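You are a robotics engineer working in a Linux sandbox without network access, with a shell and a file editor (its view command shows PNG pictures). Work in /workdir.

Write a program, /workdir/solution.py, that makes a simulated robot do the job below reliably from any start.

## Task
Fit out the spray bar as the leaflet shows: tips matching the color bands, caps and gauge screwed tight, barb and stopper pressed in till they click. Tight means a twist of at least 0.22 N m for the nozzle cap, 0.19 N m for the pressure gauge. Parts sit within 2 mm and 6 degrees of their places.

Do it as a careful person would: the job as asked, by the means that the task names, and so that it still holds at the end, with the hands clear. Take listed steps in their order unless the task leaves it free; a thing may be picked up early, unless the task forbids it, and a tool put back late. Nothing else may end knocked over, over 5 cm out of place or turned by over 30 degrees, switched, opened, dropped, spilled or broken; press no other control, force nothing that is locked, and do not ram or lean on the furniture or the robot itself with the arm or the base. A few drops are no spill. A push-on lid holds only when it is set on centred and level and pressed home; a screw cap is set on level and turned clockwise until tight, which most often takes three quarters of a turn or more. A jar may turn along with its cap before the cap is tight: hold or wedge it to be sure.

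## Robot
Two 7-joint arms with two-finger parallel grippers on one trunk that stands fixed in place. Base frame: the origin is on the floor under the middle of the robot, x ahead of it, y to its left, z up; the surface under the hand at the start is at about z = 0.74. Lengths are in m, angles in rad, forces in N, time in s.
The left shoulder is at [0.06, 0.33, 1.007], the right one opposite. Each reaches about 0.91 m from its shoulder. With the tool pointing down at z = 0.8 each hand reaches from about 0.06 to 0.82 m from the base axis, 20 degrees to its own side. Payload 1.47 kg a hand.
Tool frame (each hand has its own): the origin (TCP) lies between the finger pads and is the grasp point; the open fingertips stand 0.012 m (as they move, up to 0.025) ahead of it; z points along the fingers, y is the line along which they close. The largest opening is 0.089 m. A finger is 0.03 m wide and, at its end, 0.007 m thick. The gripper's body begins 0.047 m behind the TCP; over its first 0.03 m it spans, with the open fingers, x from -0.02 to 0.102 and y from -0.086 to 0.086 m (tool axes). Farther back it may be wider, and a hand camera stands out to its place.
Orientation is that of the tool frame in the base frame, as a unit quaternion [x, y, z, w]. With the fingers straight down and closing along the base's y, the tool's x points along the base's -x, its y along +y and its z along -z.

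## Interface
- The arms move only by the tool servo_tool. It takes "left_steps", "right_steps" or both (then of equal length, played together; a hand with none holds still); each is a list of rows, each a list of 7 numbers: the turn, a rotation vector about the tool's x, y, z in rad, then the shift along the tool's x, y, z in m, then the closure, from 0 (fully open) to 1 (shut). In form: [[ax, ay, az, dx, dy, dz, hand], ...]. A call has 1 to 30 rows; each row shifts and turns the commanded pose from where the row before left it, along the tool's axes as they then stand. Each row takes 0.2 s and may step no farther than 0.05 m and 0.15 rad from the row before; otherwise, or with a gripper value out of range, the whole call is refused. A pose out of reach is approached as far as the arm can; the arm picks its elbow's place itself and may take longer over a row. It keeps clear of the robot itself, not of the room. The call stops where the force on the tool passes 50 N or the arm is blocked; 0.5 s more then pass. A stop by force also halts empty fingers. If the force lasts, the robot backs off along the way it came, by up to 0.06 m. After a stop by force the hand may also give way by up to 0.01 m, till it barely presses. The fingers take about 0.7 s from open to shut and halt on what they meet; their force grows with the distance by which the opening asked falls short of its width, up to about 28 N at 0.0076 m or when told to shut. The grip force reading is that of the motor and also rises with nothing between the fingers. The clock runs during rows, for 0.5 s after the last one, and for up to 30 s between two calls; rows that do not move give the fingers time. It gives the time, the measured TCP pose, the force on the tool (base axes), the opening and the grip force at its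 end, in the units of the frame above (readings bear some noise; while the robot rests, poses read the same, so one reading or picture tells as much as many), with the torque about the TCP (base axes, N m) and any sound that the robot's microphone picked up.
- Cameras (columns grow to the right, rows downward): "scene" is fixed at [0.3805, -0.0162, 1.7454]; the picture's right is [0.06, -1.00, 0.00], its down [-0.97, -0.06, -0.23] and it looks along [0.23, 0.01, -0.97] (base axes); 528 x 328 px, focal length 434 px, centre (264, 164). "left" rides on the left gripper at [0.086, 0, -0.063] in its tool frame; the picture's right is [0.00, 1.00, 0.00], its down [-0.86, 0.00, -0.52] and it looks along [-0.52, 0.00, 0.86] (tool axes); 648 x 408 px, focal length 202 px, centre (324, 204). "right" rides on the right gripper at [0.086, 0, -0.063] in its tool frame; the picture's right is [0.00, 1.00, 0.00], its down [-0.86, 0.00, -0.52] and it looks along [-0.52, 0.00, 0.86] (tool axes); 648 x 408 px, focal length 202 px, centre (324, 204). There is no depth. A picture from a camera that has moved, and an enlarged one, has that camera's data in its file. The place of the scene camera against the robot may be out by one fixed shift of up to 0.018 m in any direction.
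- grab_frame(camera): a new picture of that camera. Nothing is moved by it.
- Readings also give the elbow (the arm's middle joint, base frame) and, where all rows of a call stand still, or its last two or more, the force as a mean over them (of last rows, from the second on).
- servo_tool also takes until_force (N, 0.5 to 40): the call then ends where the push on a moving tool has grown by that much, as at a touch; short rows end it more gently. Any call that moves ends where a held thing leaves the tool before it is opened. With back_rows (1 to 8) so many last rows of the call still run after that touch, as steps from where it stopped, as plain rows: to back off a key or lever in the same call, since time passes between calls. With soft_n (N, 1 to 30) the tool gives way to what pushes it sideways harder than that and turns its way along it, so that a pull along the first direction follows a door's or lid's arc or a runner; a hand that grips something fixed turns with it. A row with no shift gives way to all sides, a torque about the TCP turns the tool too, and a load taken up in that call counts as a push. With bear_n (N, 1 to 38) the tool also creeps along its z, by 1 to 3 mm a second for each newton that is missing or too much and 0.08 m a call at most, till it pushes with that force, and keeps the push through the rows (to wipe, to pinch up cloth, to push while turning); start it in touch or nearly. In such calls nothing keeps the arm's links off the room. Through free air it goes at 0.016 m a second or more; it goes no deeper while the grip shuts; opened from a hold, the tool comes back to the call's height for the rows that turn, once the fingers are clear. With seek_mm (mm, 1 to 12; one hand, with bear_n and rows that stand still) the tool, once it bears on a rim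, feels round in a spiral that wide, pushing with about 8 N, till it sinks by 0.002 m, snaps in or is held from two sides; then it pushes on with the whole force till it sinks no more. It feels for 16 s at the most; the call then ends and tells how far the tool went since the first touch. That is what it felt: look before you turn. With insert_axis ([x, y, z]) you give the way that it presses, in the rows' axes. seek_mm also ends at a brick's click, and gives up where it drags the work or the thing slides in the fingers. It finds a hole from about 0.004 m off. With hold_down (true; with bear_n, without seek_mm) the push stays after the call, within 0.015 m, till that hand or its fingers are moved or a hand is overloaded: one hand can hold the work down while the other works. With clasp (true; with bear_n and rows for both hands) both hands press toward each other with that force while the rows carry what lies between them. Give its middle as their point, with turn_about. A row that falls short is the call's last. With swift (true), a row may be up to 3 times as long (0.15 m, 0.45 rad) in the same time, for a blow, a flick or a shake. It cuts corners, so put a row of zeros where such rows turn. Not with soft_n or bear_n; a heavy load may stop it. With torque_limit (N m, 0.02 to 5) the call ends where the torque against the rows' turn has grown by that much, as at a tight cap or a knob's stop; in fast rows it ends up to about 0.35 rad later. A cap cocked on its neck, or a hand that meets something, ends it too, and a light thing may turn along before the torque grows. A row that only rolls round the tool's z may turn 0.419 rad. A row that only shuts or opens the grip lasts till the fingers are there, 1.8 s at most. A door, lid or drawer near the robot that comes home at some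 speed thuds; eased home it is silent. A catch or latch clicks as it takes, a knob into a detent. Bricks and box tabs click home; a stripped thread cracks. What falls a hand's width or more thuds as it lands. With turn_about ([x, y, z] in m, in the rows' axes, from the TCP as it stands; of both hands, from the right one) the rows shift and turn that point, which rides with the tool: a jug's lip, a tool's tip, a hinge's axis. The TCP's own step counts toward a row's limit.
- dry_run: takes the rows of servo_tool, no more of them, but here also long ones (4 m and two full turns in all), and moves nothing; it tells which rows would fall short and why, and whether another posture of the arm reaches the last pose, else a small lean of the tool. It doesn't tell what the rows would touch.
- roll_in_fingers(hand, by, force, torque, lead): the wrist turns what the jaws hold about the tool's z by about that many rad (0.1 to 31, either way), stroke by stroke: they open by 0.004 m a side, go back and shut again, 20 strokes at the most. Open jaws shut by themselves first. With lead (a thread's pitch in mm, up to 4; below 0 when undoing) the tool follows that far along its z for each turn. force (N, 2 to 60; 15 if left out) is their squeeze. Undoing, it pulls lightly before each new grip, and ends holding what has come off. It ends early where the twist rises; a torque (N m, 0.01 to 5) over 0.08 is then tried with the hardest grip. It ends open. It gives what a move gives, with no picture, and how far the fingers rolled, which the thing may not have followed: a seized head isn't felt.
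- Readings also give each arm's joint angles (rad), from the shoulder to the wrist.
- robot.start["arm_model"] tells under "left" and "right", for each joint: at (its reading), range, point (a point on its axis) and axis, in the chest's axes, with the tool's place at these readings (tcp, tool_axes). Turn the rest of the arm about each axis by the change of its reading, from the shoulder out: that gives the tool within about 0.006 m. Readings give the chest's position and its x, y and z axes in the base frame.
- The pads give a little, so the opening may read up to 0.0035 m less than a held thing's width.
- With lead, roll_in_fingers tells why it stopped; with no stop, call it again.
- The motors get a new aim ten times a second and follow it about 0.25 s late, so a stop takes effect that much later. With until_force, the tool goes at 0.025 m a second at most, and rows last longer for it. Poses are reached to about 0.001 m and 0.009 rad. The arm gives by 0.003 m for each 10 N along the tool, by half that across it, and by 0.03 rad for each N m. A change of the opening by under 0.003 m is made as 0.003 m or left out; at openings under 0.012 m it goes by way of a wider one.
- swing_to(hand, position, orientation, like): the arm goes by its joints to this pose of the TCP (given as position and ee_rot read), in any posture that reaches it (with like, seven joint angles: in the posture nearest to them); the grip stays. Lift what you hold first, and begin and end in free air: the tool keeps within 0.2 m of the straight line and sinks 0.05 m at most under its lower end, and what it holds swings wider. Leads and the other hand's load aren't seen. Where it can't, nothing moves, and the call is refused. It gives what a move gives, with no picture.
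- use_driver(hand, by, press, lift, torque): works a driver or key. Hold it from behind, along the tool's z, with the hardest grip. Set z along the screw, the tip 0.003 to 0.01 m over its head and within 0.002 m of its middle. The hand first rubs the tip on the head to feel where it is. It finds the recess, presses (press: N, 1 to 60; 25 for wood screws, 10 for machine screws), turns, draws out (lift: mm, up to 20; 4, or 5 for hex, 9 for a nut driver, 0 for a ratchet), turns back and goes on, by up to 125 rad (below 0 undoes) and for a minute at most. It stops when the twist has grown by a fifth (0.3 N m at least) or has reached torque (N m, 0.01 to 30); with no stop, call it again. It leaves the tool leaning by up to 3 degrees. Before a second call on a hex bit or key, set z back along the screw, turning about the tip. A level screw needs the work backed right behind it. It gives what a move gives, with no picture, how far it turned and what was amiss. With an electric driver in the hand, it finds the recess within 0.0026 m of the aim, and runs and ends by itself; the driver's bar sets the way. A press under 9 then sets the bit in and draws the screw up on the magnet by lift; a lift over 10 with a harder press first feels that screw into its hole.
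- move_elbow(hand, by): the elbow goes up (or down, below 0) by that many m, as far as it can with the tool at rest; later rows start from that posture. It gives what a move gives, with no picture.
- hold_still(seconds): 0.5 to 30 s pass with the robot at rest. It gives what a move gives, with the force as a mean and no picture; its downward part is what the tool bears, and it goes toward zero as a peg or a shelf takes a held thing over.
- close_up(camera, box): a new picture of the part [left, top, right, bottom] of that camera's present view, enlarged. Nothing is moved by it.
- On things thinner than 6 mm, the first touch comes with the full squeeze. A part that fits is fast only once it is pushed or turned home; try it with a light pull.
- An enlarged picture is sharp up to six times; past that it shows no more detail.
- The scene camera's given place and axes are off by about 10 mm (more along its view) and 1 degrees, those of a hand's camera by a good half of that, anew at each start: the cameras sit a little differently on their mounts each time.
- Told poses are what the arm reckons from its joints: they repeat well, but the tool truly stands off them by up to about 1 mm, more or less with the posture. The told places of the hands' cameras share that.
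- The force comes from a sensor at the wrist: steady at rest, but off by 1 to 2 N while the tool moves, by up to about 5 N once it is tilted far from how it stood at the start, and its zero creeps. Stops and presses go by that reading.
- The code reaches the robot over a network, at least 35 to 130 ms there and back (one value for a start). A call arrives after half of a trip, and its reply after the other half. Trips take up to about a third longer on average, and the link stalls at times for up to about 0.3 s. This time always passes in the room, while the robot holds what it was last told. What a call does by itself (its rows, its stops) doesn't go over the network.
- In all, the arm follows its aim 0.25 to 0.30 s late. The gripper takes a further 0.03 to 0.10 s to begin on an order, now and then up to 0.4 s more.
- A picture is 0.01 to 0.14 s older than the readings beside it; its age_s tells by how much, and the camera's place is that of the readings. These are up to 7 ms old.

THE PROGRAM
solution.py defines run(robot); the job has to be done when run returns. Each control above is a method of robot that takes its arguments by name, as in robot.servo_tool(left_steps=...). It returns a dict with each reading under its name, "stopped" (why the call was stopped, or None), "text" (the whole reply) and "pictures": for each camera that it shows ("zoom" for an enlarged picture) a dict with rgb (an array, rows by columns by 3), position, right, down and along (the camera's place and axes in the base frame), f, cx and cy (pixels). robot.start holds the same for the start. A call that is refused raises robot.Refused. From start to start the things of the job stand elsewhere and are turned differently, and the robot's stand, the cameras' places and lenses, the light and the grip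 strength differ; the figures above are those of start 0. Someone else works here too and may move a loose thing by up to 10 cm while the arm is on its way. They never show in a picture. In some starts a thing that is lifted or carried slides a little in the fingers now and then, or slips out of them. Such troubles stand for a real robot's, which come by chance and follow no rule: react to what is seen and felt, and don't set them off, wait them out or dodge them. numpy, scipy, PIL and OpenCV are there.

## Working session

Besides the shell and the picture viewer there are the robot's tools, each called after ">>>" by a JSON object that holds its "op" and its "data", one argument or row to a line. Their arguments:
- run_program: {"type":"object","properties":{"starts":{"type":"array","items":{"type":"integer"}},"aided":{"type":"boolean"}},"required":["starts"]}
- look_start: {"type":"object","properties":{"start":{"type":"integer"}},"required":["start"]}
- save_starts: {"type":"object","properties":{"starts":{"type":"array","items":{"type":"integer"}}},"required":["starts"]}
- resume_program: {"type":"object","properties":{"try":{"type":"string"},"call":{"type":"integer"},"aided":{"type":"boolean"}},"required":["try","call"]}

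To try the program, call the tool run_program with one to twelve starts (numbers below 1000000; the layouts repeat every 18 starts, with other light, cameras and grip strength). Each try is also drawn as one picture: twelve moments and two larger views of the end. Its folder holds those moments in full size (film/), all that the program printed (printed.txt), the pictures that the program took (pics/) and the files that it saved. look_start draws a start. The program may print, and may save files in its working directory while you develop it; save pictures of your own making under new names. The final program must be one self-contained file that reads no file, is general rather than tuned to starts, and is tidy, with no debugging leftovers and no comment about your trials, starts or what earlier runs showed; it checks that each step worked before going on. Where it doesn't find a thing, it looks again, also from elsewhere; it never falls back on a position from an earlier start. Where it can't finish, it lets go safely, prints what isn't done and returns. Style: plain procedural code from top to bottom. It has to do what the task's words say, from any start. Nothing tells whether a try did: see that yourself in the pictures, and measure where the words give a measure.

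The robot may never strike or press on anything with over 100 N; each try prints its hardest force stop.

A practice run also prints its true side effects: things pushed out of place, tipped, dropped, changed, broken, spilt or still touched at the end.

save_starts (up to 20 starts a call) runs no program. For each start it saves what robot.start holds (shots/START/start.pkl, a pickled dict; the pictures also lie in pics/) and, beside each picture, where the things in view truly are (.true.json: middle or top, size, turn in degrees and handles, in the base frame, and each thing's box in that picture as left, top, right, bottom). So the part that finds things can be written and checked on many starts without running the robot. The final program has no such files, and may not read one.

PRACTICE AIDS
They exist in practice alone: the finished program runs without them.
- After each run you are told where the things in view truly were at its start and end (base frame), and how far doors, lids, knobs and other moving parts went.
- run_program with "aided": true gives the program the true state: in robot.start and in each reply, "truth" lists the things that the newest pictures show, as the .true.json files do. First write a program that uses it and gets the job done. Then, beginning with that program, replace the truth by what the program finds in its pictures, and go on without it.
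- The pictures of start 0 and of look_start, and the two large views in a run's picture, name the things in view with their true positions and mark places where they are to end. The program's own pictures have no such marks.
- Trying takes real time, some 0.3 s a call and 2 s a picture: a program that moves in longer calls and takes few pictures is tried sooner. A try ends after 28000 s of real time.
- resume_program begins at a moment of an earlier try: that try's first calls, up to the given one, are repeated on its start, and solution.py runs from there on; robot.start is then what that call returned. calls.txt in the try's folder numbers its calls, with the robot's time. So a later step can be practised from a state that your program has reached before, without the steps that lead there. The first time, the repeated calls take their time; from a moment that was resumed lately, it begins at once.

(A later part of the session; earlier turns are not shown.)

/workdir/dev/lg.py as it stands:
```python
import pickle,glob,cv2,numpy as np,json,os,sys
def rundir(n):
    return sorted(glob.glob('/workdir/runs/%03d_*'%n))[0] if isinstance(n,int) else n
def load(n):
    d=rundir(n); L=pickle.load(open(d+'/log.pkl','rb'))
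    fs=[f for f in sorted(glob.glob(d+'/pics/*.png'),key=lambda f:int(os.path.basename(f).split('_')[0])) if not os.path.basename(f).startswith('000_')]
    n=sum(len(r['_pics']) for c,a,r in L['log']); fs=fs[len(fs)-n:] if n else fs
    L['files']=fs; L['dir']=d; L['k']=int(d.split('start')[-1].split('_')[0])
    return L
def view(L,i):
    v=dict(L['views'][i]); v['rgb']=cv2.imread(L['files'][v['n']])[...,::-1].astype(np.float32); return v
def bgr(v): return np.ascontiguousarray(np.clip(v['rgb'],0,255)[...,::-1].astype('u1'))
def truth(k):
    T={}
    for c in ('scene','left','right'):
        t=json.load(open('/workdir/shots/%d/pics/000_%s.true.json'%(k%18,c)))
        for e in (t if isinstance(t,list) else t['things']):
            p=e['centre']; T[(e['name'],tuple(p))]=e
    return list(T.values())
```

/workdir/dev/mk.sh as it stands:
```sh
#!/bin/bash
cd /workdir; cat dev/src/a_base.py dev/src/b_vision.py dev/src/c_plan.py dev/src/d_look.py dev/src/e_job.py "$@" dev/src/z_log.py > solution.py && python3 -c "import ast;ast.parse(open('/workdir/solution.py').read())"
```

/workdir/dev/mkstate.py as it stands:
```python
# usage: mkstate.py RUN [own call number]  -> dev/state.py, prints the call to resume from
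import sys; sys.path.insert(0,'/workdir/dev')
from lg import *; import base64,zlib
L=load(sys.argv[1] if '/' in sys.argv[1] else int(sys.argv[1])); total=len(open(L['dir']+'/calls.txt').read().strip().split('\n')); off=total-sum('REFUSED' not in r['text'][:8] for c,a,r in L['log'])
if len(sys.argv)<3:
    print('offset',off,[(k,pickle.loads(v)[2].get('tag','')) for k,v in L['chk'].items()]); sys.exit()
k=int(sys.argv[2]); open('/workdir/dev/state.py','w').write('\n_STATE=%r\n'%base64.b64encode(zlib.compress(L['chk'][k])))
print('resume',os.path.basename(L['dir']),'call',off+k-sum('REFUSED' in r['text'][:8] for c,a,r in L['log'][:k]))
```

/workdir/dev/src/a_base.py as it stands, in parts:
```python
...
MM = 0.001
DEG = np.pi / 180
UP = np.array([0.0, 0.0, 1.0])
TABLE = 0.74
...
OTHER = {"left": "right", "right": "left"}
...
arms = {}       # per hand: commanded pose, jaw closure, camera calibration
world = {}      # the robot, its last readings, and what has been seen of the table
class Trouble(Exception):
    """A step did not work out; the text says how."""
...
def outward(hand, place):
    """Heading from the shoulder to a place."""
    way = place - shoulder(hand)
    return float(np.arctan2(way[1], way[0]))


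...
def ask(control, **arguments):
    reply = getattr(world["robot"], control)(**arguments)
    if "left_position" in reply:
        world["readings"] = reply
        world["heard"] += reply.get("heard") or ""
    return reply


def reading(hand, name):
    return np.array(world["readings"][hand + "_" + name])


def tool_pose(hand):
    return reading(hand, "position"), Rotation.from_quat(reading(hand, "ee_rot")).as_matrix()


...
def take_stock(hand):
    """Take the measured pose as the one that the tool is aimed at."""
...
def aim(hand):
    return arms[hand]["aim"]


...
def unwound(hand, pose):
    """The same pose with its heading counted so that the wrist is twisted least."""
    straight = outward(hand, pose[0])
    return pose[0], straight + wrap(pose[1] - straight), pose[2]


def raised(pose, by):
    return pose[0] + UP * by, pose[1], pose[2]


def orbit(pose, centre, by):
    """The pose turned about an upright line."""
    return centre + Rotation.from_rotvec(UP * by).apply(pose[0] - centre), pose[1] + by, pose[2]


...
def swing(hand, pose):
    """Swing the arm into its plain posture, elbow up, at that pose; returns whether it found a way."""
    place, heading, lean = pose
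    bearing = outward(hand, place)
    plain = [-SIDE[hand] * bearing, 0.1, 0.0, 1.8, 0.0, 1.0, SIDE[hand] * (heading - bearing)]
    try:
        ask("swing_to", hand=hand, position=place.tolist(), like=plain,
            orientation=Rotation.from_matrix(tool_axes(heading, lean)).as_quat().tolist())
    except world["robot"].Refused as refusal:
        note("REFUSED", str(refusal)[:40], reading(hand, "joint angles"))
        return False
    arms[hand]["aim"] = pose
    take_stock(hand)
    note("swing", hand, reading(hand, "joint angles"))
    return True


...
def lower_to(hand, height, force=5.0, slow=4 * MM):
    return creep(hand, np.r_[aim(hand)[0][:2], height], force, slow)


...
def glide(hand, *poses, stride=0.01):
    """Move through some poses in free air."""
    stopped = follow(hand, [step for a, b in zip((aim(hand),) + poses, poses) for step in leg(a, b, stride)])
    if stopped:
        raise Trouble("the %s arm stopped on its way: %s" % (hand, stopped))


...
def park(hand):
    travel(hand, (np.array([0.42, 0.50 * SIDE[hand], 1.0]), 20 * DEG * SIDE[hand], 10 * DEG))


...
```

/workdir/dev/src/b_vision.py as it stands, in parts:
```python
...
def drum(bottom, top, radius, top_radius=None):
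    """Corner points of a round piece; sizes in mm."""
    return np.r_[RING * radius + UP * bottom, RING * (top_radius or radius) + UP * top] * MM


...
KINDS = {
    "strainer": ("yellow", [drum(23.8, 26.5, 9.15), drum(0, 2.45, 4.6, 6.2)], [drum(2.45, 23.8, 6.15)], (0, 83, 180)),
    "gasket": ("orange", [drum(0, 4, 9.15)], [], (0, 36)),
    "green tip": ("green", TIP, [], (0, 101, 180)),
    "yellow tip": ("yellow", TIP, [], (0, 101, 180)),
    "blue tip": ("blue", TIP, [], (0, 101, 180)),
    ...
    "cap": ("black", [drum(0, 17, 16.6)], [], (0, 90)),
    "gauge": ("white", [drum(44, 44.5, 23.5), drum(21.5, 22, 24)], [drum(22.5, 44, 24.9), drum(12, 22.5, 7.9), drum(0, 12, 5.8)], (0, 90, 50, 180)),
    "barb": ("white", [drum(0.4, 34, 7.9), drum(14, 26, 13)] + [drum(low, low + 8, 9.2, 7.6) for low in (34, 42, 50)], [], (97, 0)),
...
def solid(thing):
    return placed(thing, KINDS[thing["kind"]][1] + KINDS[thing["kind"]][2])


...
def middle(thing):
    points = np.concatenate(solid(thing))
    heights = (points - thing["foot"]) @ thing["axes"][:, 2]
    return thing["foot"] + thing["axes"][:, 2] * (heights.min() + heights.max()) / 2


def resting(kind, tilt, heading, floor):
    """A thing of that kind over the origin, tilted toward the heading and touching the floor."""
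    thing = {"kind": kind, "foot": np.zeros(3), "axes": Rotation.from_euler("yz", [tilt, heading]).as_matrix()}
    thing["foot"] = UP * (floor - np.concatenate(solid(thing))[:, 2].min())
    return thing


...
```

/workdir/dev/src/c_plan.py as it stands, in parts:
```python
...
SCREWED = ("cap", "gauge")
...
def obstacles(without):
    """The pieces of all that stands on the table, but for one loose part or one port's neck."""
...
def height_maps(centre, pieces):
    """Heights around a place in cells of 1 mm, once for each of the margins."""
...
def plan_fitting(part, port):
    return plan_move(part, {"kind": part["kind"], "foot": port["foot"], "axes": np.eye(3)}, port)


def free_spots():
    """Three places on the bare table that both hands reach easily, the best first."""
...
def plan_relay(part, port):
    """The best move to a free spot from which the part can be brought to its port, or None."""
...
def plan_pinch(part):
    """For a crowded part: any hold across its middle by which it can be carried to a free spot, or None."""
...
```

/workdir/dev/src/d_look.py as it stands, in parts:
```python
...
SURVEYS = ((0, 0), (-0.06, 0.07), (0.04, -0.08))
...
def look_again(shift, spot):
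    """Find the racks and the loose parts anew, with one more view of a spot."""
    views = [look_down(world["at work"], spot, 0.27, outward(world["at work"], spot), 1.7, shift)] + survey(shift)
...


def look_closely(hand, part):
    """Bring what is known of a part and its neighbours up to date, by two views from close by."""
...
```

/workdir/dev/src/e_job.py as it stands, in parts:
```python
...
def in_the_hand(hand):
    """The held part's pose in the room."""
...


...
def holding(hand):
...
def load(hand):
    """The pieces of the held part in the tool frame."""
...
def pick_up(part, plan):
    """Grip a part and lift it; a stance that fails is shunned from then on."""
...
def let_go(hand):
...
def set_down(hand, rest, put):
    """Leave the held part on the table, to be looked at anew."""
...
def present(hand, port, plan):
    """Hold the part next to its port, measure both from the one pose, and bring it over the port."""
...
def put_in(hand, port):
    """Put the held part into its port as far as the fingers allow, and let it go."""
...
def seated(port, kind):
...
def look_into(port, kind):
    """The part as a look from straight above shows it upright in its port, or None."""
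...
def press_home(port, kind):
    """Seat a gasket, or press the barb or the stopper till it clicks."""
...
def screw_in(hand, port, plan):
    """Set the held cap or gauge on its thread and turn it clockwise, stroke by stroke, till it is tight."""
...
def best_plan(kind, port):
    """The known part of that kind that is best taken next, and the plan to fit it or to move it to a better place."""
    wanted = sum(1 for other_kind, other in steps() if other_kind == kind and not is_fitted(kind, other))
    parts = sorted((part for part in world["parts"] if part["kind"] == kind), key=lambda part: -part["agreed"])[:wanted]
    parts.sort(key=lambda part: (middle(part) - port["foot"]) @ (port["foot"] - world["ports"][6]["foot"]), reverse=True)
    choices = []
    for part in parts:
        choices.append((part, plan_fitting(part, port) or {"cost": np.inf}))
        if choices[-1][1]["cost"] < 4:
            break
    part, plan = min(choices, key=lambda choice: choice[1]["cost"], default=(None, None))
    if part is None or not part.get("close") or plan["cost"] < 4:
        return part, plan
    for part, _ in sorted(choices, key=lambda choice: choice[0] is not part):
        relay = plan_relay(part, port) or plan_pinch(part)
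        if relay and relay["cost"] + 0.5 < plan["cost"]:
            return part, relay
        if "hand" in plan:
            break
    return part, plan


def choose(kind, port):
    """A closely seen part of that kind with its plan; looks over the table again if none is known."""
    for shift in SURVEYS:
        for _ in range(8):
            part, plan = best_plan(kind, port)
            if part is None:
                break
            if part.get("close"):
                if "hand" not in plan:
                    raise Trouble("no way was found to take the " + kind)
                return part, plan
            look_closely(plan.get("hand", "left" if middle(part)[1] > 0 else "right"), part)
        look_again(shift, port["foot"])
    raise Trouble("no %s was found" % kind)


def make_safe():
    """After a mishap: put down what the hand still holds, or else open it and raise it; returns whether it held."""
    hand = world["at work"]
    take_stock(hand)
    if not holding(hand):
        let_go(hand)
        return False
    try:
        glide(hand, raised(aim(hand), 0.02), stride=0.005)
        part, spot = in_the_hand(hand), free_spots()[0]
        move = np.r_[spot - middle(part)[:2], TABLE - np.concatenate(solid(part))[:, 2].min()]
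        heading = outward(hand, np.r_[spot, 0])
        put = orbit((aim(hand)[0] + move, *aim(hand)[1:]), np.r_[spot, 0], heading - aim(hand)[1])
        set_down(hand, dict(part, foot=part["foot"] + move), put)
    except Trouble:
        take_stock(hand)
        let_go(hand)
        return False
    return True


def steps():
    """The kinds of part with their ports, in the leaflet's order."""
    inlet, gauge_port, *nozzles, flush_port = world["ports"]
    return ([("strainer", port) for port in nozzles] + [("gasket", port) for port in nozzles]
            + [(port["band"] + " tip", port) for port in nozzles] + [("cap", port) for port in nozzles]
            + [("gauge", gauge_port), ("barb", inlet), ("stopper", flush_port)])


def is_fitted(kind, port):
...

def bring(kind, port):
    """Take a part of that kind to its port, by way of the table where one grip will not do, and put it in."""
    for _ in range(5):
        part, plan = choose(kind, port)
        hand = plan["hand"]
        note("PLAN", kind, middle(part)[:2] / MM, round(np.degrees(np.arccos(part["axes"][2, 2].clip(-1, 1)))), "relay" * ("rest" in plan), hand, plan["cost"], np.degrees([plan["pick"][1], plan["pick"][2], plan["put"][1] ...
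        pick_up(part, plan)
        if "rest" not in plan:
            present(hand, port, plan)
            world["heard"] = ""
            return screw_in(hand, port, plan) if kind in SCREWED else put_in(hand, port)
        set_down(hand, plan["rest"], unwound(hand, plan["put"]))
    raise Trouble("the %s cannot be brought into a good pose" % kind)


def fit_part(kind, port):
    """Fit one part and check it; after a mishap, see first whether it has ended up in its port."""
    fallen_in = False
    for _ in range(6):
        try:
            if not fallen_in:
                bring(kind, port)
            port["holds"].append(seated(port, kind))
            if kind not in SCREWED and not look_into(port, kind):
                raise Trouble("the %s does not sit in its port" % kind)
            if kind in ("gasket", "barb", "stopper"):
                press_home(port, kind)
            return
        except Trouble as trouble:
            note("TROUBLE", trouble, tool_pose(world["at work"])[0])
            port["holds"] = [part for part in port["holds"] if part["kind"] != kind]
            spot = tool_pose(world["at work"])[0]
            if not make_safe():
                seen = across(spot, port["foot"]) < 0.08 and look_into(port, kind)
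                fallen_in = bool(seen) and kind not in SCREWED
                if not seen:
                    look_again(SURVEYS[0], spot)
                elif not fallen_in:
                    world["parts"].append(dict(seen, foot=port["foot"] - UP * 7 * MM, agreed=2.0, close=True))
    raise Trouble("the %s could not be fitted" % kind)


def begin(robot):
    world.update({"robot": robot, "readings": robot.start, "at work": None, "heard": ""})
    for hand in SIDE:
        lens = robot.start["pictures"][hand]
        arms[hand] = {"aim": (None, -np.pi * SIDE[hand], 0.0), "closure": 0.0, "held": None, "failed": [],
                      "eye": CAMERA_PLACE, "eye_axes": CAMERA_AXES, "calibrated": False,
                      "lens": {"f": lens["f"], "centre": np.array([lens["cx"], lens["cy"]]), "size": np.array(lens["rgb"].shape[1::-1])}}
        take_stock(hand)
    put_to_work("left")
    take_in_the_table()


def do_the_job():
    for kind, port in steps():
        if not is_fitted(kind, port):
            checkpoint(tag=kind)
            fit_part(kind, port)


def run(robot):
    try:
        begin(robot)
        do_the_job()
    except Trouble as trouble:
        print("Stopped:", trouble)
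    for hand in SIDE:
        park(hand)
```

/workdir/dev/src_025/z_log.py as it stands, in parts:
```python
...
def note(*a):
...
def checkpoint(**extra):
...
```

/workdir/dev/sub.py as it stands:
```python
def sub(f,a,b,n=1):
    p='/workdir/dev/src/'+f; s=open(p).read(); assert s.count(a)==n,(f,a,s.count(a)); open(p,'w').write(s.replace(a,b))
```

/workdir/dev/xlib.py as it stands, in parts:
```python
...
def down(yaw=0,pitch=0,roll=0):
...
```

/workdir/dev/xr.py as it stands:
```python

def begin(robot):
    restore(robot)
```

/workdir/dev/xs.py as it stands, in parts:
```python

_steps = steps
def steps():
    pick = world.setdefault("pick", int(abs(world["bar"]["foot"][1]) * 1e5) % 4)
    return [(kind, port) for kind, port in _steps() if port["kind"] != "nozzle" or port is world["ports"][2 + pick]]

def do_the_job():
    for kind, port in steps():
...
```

View /workdir/v/a.png

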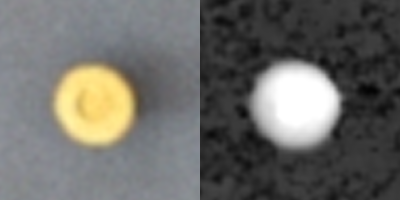

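```bash
cd /workdir && python3 - <<'E'
exec(open('/workdir/dev/sub.py').read())
sub('b_vision.py','drum(44, 44.5, 23.5)','drum(43, 44.5, 24.3)')
E
cat > dev/t38.py <<'E'
exec(open('/workdir/dev/vz.py').read())
import glob
rng=np.random.default_rng(int(sys.argv[1])); N=int(sys.argv[2]); runs=[d for d in sorted(glob.glob('/workdir/runs/023_*')) if d[-2:] in('37','38','39','40','44','51')]
Ls=[load(d) for d in runs]
def collides(p):
    maps=height_maps(p['foot'],[q for q in obstacles(None)]); pts=np.concatenate(solid(p)); corner,layers=maps
    c=np.round((pts[:,:2]-corner)/MM).astype(int); return (layers[0][c[:,0],c[:,1]]>TABLE+1e-4).any()
res=[]
for n in range(N):
    L=Ls[rng.integers(len(Ls))]; k=list(L['chk'])[rng.integers(19)]; w,a,e=pickle.loads(L['chk'][k]); g=world.get('grips',{}); world.clear(); world.update(w,grips=g); arms.update(a)
    kind=e['tag']; inlet,gp,*nz,fl=world['ports']; port={'gauge':gp,'barb':inlet,'stopper':fl}.get(kind) or [p for p in nz if not any(h['kind'].split()[-1]==kind.split()[-1] for h in p['holds'])][0]
    old=[p for p in world['parts'] if p['kind']==kind][:1]; world['parts']=[p for p in world['parts'] if not any(p is o for o in old)]
    tilts={'strainer':(83,),'gasket':(0,),'cap':(0,90),'gauge':(50,90,180),'barb':(97,),'stopper':(90,65,180)}.get(kind,(0,101,101,180))
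    while True:
        p=resting(kind,rng.choice(tilts)*DEG,rng.uniform(-np.pi,np.pi),TABLE); dx=rng.choice([-1,-1,1])*rng.uniform(0.02,0.07); p['foot'][:2]+=port['foot'][:2]+(dx,rng.normal(0,0.04))-middle(p)[:2]
        if not collides(p): break
    world['parts'].append(p); t=time.time()
    r=plan_fitting(p,port); how='fit'
    if not r: r=plan_relay(p,port); how='relay'
    if not r: r=plan_pinch(p); how='pinch'
    if not r: how='NONE'
    res.append(how)
    if how in('NONE','pinch'): print(L['k'],kind,'bar',round(port['foot'][0],2),'dx %.0f y %.0f'%(dx*1e3,middle(p)[1]*1e3),'tilt',round(np.degrees(np.arccos(p['axes'][2,2].clip(-1,1)))),'hd',round(np.degrees(np.arctan2(p['axes'][1,2],p['axes'][0,2]))),how,'%.0fs'%(time.time()-t),flush=True)
print({h:res.count(h) for h in set(res)})
E
(timeout 550 python3 dev/t38.py 1 45 > /tmp/o1 &  timeout 550 python3 dev/t38.py 2 45 > /tmp/o2; wait); cat /tmp/o1 /tmp/o2
```

```text
37 strainer bar 0.7 dx 36 y 34 tilt 83 hd 91 NONE 15s
40 strainer bar 0.75 dx -58 y -121 tilt 83 hd -107 pinch 15s
44 green tip bar 0.75 dx 58 y 20 tilt 101 hd 3 NONE 17s
40 blue tip bar 0.75 dx 30 y -80 tilt 180 hd 66 NONE 21s
37 yellow tip bar 0.7 dx 49 y -25 tilt 101 hd -28 NONE 16s
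38 strainer bar 0.75 dx -39 y -67 tilt 83 hd 117 pinch 15s
37 strainer bar 0.7 dx 40 y 37 tilt 83 hd -116 NONE 15s
37 strainer bar 0.7 dx 70 y 111 tilt 83 hd -109 pinch 15s
39 gasket bar 0.7 dx 49 y -162 tilt 0 hd 0 NONE 13s
37 stopper bar 0.7 dx 27 y -297 tilt 90 hd 97 pinch 17s
40 yellow tip bar 0.75 dx -26 y 51 tilt 101 hd -74 NONE 16s
40 blue tip bar 0.75 dx 52 y -112 tilt 180 hd 93 NONE 21s
44 strainer bar 0.75 dx 34 y -212 tilt 83 hd 37 NONE 15s
44 gasket bar 0.75 dx 47 y 28 tilt 0 hd 0 NONE 13s
38 stopper bar 0.75 dx 62 y -283 tilt 90 hd 62 pinch 16s
51 strainer bar 0.7 dx -33 y -103 tilt 83 hd -86 NONE 14s
38 gasket bar 0.75 dx -31 y -253 tilt 0 hd 0 NONE 12s
51 strainer bar 0.7 dx -54 y -297 tilt 83 hd 103 pinch 15s
39 gasket bar 0.7 dx 52 y -135 tilt 0 hd 0 NONE 13s
{'NONE': 13, 'relay': 10, 'pinch': 6, 'fit': 16}
40 cap bar 0.75 dx 52 y -88 tilt 0 hd 0 NONE 144s
39 yellow tip bar 0.7 dx 46 y -131 tilt 0 hd 0 NONE 115s
44 gasket bar 0.75 dx 69 y -15 tilt 0 hd 0 NONE 12s
40 yellow tip bar 0.75 dx 49 y -15 tilt 101 hd 90 NONE 15s
38 yellow tip bar 0.75 dx 54 y -71 tilt 101 hd -98 NONE 16s
37 strainer bar 0.7 dx -59 y 37 tilt 83 hd -73 pinch 15s
37 gasket bar 0.7 dx 59 y 40 tilt 0 hd 0 NONE 12s
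51 strainer bar 0.7 dx -39 y -193 tilt 83 hd -88 pinch 15s
```

```bash
cd /workdir && python3 - <<'E'
exec(open('/workdir/dev/sub.py').read())
sub('a_base.py','''    reply = getattr(world["robot"], control)(**arguments)
''','''    try:
        reply = getattr(world["robot"], control)(**arguments)
    except world["robot"].Refused as refusal:
        raise Trouble("%s was refused: %s" % (control, refusal)) from refusal
''')
sub('a_base.py','''    except world["robot"].Refused as refusal:
        note("REFUSED"''','''    except Trouble as refusal:
        note("REFUSED"''')
sub('a_base.py','''    note("swing", hand, reading(hand, "joint angles"))
''','')
s=open('dev/src/e_job.py').read()
a=s.index('def choose('); b=s.index('def steps(')
s=s[:a]+'''def choose(kind, port):
    """A closely seen part of that kind with its plan, or None after the table has been searched from all sides.

    From afar, parts of one colour may be taken for each other, so these get a close look as well.
    """
    for shift in SURVEYS + (None,):
        for _ in range(8):
            part, plan = best_plan(kind, port)
            if part and part.get("close") and "hand" in plan:
                return part, plan
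            doubtful = [other for other in [part] * bool(part) + world["parts"]
                        if not other.get("close") and KINDS[other["kind"]][0] == KINDS[kind][0]]
            if not doubtful:
                break
            look_closely(plan.get("hand", "left" if middle(doubtful[0])[1] > 0 else "right"), doubtful[0])
        note("TROUBLE none", kind, part and middle(part))
        if shift:
            look_again(shift, port["foot"])
    return None


def make_safe():
    """Put down what the hand still holds, or else open it and raise it; returns whether it has put a part down."""
    hand = world["at work"]
    take_stock(hand)
    for spot in free_spots() if holding(hand) else ():
        try:
            glide(hand, raised(aim(hand), 0.02), stride=0.005)
            part = in_the_hand(hand)
            move = np.r_[spot - middle(part)[:2], TABLE - np.concatenate(solid(part))[:, 2].min()]
            turn = outward(hand, np.r_[spot, 0]) - aim(hand)[1]
            set_down(hand, dict(part, foot=part["foot"] + move), orbit((aim(hand)[0] + move, *aim(hand)[1:]), np.r_[spot, 0], turn))
            return True
        except Trouble as trouble:
            note("TROUBLE safe", trouble)
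            take_stock(hand)
            if not holding(hand):
                break
    if holding(hand):
        lower_to(hand, TABLE, 3.0)
    let_go(hand)
    return False


'''+s[b:]
a=s.index('def bring('); b=s.index('def begin(')
s=s[:a]+'''def bring(kind, port):
    """Take a part of that kind to its port, by way of the table where one grip will not do, and put it in.

    Returns whether there was such a part to be had.
    """
    for _ in range(5):
        choice = choose(kind, port)
        if not choice:
            return False
        part, plan = choice
        hand = plan["hand"]
        note("PLAN", kind, middle(part)[:2] / MM, round(np.degrees(np.arccos(part["axes"][2, 2].clip(-1, 1)))), "relay" * ("rest" in plan), hand, plan["cost"], np.degrees([plan["pick"][1], plan["pick"][2], plan["put"][1], plan["put"][2]]), plan["grip"].get("lowest", 0) / MM, plan["grip"].get("ahead", 0) / MM, plan["grip"].get("cover", 0.0))
        pick_up(part, plan)
        if "rest" in plan:
            set_down(hand, plan["rest"], unwound(hand, plan["put"]))
            continue
        present(hand, port, plan)
        world["heard"] = ""
        if kind in SCREWED:
            screw_in(hand, port, plan)
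        else:
            put_in(hand, port)
        return True
    raise Trouble("the %s cannot be brought into a good pose" % kind)


def recover(kind, port):
    """After a mishap, free the hand and find out where the part is; returns whether it has dropped into its port."""
    spot = tool_pose(world["at work"])[0]
    if make_safe():
        return False
    seen = look_into(port, kind)
    if not seen:
        look_again(SURVEYS[0], spot)
    elif kind in SCREWED:
        world["parts"].append(dict(seen, foot=port["foot"] - UP * 7 * MM, agreed=2.0, close=True))
    return bool(seen) and kind not in SCREWED


def fit_part(kind, port):
    """Fit one part and check it, trying again after a mishap; returns whether it is fitted."""
    for attempt in range(8):
        try:
            if not (attempt and recover(kind, port) or bring(kind, port)):
                print("No %s was found within reach." % kind)
                return False
            port["holds"].append(seated(port, kind))
            if kind not in SCREWED and not look_into(port, kind):
                raise Trouble("the %s does not sit in its port" % kind)
            if kind in ("gasket", "barb", "stopper"):
                press_home(port, kind)
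            return True
        except Trouble as trouble:
            note("TROUBLE", trouble, tool_pose(world["at work"])[0])
            port["holds"] = [part for part in port["holds"] if part["kind"] != kind]
    return False


'''+s[b:]
a=s.index('def do_the_job(')
s=s[:a]+'''def do_the_job():
    """Fit the parts in the leaflet's order, up to the first that cannot be fitted."""
    for kind, port in steps():
        if is_fitted(kind, port):
            continue
        checkpoint(tag=kind)
        if not fit_part(kind, port):
            return


def withdraw():
    """Leave both hands empty and clear of the work."""
    for hand in (world["at work"], OTHER[world["at work"]]):
        for _ in range(2):
            try:
                if arms[hand]["held"]:
                    make_safe()
                park(hand)
                break
            except Trouble:
                take_stock(hand)


def run(robot):
    try:
        begin(robot)
        do_the_job()
    except Trouble as trouble:
        print("Stopped:", trouble)
    withdraw()
    undone = [kind for kind, port in steps() if not is_fitted(kind, port)] if "ports" in world else ["all parts"]
    print("Not fitted: " + ", ".join(undone) if undone else "All parts are fitted.")
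'''
s=s.replace("part, plan = min(choices, key=lambda choice: choice[1][\"cost\"], default=(None, None))","part, plan = min(choices, key=lambda choice: choice[1][\"cost\"], default=(None, {}))")
open('dev/src/e_job.py','w').write(s)
open('dev/xs.py','w').write('''
_steps = steps
def steps():
    pick = world.setdefault("pick", int(abs(world["bar"]["foot"][1]) * 1e5) % 4)
    return [(kind, port) for kind, port in _steps() if port["kind"] != "nozzle" or port is world["ports"][2 + pick]]
''')
open('dev/xn.py','w').write('''
_steps2 = steps
def steps():
    todo = world.setdefault("todo", [i for i, (k, p) in enumerate(_steps2()) if not is_fitted(k, p)][:_N])
    return [s for i, s in enumerate(_steps2()) if i <= todo[-1]]
''')
E
python3 dev/mkstate.py runs/023_start42 563; echo "_N=1" > /tmp/n.py; dev/mk.sh dev/state.py dev/xr.py /tmp/n.py dev/xn.py; python3 dev/mkstate.py runs/023_start41 | cut -c1-200;  python3 dev/mkstate.py runs/023_start48 | cut -c1-200
```

```text
resume 023_start42 call 563
offset 0 [(30, 'strainer'), (58, 'strainer'), (83, 'strainer'), (109, 'strainer')]
offset 0 [(30, 'strainer'), (61, 'strainer'), (108, 'strainer'), (134, 'strainer')]
```

>>> {"op": "resume_program", "data": {
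  "try": "023_start42",
  "call": 563
}}

```text
start 42: the program ran to its end; ended at 1183 s after 126 calls; force stops 0; side effects: none; picture: runs/027_start42/film.png
truly, at the start (base frame, m): tip strainer middle [0.523, 0.065, 0.753], turned 131.0 degrees; tip gasket middle [0.589, 0.333, 0.753], turned -102.0 degrees; green spray tip middle [0.631, -0.056, 0.75], turned -106.0 degrees; tip strainer middle [0.554, 0.308, 0.753], turned -178.0 degrees; tip gasket middle [0.595, 0.285, 0.748], turned -95.0 degrees; yellow spray tip middle [0.612, -0.127, 0.75], turned 89.0 degrees; tip strainer middle [0.523, 0.112, 0.753], turned 152.0 degrees; tip gasket middle [0.591, 0.237, 0.748], turned -78.0 degrees; blue spray tip middle [0.444, 0.042, 0.75], turned 9.0 degrees; tip strainer middle [0.416, 0.283, 0.753], turned 115.0 degrees; tip gasket middle [0.59, 0.17, 0.757], turned -90.0 degrees; red spray tip middle [0.568, 0.06, 0.75], turned 177.0 degrees; nozzle cap middle [0.75, 0.246, 0.749], turned 131.0 degrees; nozzle cap middle [0.446, 0.204, 0.749], turned -132.0 degrees; nozzle cap middle [0.553, -0.011, 0.749], turned 100.0 degrees; nozzle cap middle [0.456, -0.379, 0.749], turned -47.0 degrees
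truly, at the end (base frame, m): yellow spray tip middle [0.7, 0.015, 0.827], turned 92.0 degrees; blue spray tip middle [0.7, -0.06, 0.827], turned 97.0 degrees; red spray tip middle [0.7, -0.135, 0.827], turned 166.0 degrees; nozzle cap middle [0.7, 0.09, 0.816], turned 113.0 degrees; nozzle cap middle [0.7, 0.015, 0.816], turned -156.0 degrees; nozzle cap middle [0.7, -0.06, 0.816], turned 94.0 degrees; nozzle cap middle [0.7, -0.135, 0.816], turned -27.0 degrees; hose barb middle [0.456, -0.202, 0.752], turned -140.0 degrees; flush stopper middle [0.629, 0.002, 0.752], turned 155.0 degrees; pressure gauge middle [0.7, 0.165, 0.812], turned 48.0 degrees
All parts are fitted.
```

```bash
cd /workdir; grep -v "turn\|bear" runs/027_start42/notes.txt | cut -c1-150; grep turn runs/027_start42/notes.txt | tail -1; python3 dev/mkstate.py runs/023_start41 109; dev/mk.sh dev/state.py dev/xr.py /tmp/n.py dev/xn.py
```

```text
 951 6 close []
 951 6 PLAN gauge [624.9, -264.5] 180 relay left 4.41 [-50.0, 55.0, 35.0, -35.0] 18.5 8.0 0.91
 965 11 hover gauge [-2.8, -2.4, 0.0] 0.73
 971 13 down False [-0.1, -0.5, -0.5] [-0.3, -0.8, 1.0]
 973 15 shut 49.9 27.7 [-0.2, -1.0, 1.0]
 986 21 set [1.2, 0.6, 1.5] [2.2, -1.3, 0.1]
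 996 29 close [('gauge', 0.42)]
 996 29 PLAN gauge [527.1, 3.1] 90  left 2.36 [-143.9, -35.0, -10.0, 55.0] 16.5 -6.0 1.0
1004 34 hover gauge [0.7, -1.4, 0.0] 0.42
1011 37 down False [-0.1, -0.1, 0.1] [-1.2, 1.1, 1.3]
1013 39 shut 48.7 27.2 [-1.5, 1.3, 1.4]
1025 46 held gauge [1.3, 0.1] 0.58 slid [-0.9, -0.6, -1.7] 2.9 0.65 48.7
1025 47 port gauge port [2.8, 0.2] 0.92
1033 52 feed [0.0, 0.0] True 7.71 8.69 [-0.2, -0.4] [-1.6, 0.7, 1.1]
1170 118 pull [67.2]
1171 119 turn 1125.93 -4.6 12.3 [-1.3, -1.2, 0.9] 0.34 True 
resume 023_start41 call 109
```

>>> {"op": "resume_program", "data": {
  "try": "023_start41",
  "call": 109
}}

```text
start 41: the program ran to its end; ended at 429 s after 153 calls; force stops 0; side effects: none; picture: runs/028_start41/film.png
truly, at the start (base frame, m): tip strainer middle [0.668, 0.366, 0.753], turned 147.0 degrees; tip gasket middle [0.59, 0.27, 0.757], turned -90.0 degrees; green spray tip middle [0.582, -0.401, 0.75], turned -69.0 degrees; tip strainer middle [0.728, 0.152, 0.753], turned 110.0 degrees; tip gasket middle [0.596, 0.235, 0.748], turned -94.0 degrees; yellow spray tip middle [0.415, 0.085, 0.75], turned 106.0 degrees; tip strainer middle [0.441, 0.013, 0.753], turned -180.0 degrees; tip gasket middle [0.587, 0.153, 0.748], turned -91.0 degrees; blue spray tip middle [0.628, 0.048, 0.75], turned 49.0 degrees; tip strainer middle [0.49, -0.215, 0.753], turned 66.0 degrees; tip gasket middle [0.59, 0.12, 0.757], turned -90.0 degrees; red spray tip middle [0.557, -0.076, 0.75], turned -49.0 degrees; nozzle cap middle [0.574, -0.023, 0.749], turned -113.0 degrees; nozzle cap middle [0.704, -0.312, 0.749], turned -140.0 degrees; nozzle cap middle [0.497, -0.111, 0.749], turned 109.0 degrees; nozzle cap middle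 [0.502, -0.05, 0.749], turned 109.0 degrees
truly, at the end (base frame, m): tip strainer middle [0.7, 0.04, 0.8], turned 125.0 degrees; tip gasket middle [0.59, 0.27, 0.757], turned -90.0 degrees; green spray tip middle [0.582, -0.401, 0.75], turned -69.0 degrees; tip strainer middle [0.7, -0.185, 0.8], turned -43.0 degrees; tip gasket middle [0.596, 0.235, 0.748], turned -94.0 degrees; yellow spray tip middle [0.415, 0.085, 0.75], turned 106.0 degrees; tip strainer middle [0.7, -0.035, 0.8], turned 115.0 degrees; tip gasket middle [0.587, 0.153, 0.748], turned -91.0 degrees; blue spray tip middle [0.628, 0.048, 0.75], turned 49.0 degrees; tip strainer middle [0.7, -0.11, 0.8], turned 92.0 degrees; tip gasket middle [0.59, 0.12, 0.757], turned -90.0 degrees; red spray tip middle [0.557, -0.076, 0.75], turned -49.0 degrees; nozzle cap middle [0.574, -0.023, 0.749], turned -113.0 degrees; nozzle cap middle [0.704, -0.312, 0.749], turned -140.0 degrees; nozzle cap middle [0.497, -0.111, 0.749], turned 109.0 degrees; nozzle cap middle [0.502, -0.05, 0.749], turned 109.0 degrees
 221 16 the jaws did not shut on the strainer [0.7, 0.2, 0.8]
All parts are fitted.
```

```bash
cd /workdir && cut -c1-150 runs/028_start41/notes.txt; python3 dev/mkstate.py runs/023_start48 61; echo "_N=3" > /tmp/n.py; dev/mk.sh dev/state.py dev/xr.py /tmp/n.py dev/xn.py
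```

```text
 198 7 close [('strainer', 0.64)]
 198 7 PLAN strainer [727.6, 151.2] 0 relay left 2.63 [0.0, 5.0, -40.0, 5.0] 16.5 12.0 1.0
 213 12 hover strainer [0.6, 0.8, 0.0] 0.92
 219 14 down False [-0.2, -0.4, -0.3] [-0.1, 0.3, 0.0]
 221 16 shut 0.0 20.3 [0.0, 0.1, 0.1]
 221 16 TROUBLE the jaws did not shut on the strainer [0.7, 0.2, 0.8]
 234 24 sits strainer [0.1, 1.2, 0.1] 0.11
 299 65 close [('strainer', 0.58)]
 299 65 PLAN strainer [817.2, 108.2] 83 relay left 7.78 [334.6, 33.0, 215.0, 33.0] 6.5 20.0 1.0
 307 70 hover strainer [0.6, -0.1, 0.0] 0.62
 312 73 down False [1.1, -0.2, 0.1] [0.1, 0.5, -0.3]
 314 75 shut 18.9 28.3 [0.2, 0.5, -0.1]
 327 81 set [-0.8, -0.2, -0.1] [0.1, 0.8, 0.6]
 347 93 close [('strainer', 0.53)]
 347 93 PLAN strainer [466.8, 30.3] 83 relay right 1.41 [35.6, -18.0, 40.0, 65.0] 16.5 -18.0 0.98
 352 98 hover strainer [0.6, 0.9, 0.0] 0.85
 359 101 down False [-0.3, 0.7, 0.0] [0.3, -0.1, 0.7]
 361 103 shut 18.3 28.1 [0.5, -0.3, 0.8]
 370 109 held strainer [0.4, 0.0] 0.95 slid [0.3, 0.0, -1.7] 2.21 0.99 18.3
 374 111 set [-0.1, 1.2, 0.0] [0.8, -0.4, 1.2]
 387 120 close [('strainer', 0.84)]
 387 120 PLAN strainer [538.7, 40.6] 0  right 0.14 [40.0, 30.0, 10.0, 30.0] 21.5 0.0 1.0
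 391 125 hover strainer [0.6, 1.0, 0.0] 0.95
 397 129 down False [0.1, -0.3, -0.1] [0.6, 0.0, 0.3]
 399 131 shut 18.3 27.5 [0.8, -0.1, 0.6]
 406 137 held strainer [-0.3, 0.1] 0.92 slid [-0.7, 0.0, -2.0] -0.84 0.98 18.3
 406 138 port nozzle [-0.4, -0.1] 0.95
 415 141 feed [0.0, 0.0] False 20.1 1.95 [-0.5, -0.2] [3.7, 0.0, 1.6]
 422 148 sits strainer [-0.2, -0.2, 1.6] 0.94
resume 023_start48 call 61
```

>>> {"op": "resume_program", "data": {
  "try": "023_start48",
  "call": 61
}}

```text
start 48: the program ran to its end; ended at 479 s after 252 calls; force stops 0; side effects: none; picture: runs/029_start48/film.png
truly, at the start (base frame, m): tip strainer middle [0.768, 0.416, 0.753], turned -150.0 degrees; tip gasket middle [0.69, 0.32, 0.757], turned -89.0 degrees; green spray tip middle [0.606, 0.069, 0.75], turned -104.0 degrees; tip strainer middle [0.763, 0.288, 0.753], turned -106.0 degrees; tip gasket middle [0.69, 0.27, 0.757], turned -90.0 degrees; yellow spray tip middle [0.779, 0.062, 0.75], turned 36.0 degrees; tip strainer middle [0.672, 0.06, 0.753], turned -120.0 degrees; tip gasket middle [0.69, 0.22, 0.757], turned -90.0 degrees; blue spray tip middle [0.445, -0.189, 0.75], turned 155.0 degrees; tip strainer middle [0.737, 0.369, 0.753], turned -34.0 degrees; tip gasket middle [0.69, 0.17, 0.757], turned -90.0 degrees; red spray tip middle [0.618, -0.067, 0.75], turned 141.0 degrees; nozzle cap middle [0.713, -0.219, 0.749], turned -31.0 degrees; nozzle cap middle [0.446, 0.164, 0.749], turned 85.0 degrees; nozzle cap middle [0.49, -0.069, 0.749], turned -76.0 degrees; nozzle cap middle [0.702, -0.049, 0.749], turned 153.0 degrees
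truly, at the end (base frame, m): tip strainer middle [0.8, 0.09, 0.8], turned 176.0 degrees; tip gasket middle [0.69, 0.32, 0.757], turned -89.0 degrees; green spray tip middle [0.606, 0.069, 0.75], turned -104.0 degrees; tip strainer middle [0.8, 0.015, 0.8], turned -121.0 degrees; tip gasket middle [0.69, 0.27, 0.757], turned -90.0 degrees; yellow spray tip middle [0.779, 0.062, 0.75], turned 36.0 degrees; tip strainer middle [0.8, -0.06, 0.8], turned -115.0 degrees; tip gasket middle [0.69, 0.22, 0.757], turned -90.0 degrees; blue spray tip middle [0.445, -0.189, 0.75], turned 155.0 degrees; tip strainer middle [0.8, -0.135, 0.8], turned -1.0 degrees; tip gasket middle [0.69, 0.17, 0.757], turned -90.0 degrees; red spray tip middle [0.618, -0.067, 0.75], turned 141.0 degrees; nozzle cap middle [0.713, -0.219, 0.749], turned -31.0 degrees; nozzle cap middle [0.446, 0.164, 0.749], turned 85.0 degrees; nozzle cap middle [0.49, -0.069, 0.749], turned -76.0 degrees; nozzle cap middle [0.702, -0.049, 0.749], turned 153.0 degrees
 118 6 the strainer is not where it was seen [0.7, 0.4, 0.8]
 362 170 the right arm stopped on its way: stopped in row 8 (right hand): the held
All parts are fitted.
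```

```bash
cd /workdir && dev/mk.sh && grep -c . solution.py && grep -h "DRY\|REFUSED\|SHORT" runs/02[789]_*/notes.txt | cut -c1-200
```

```text
1577
```

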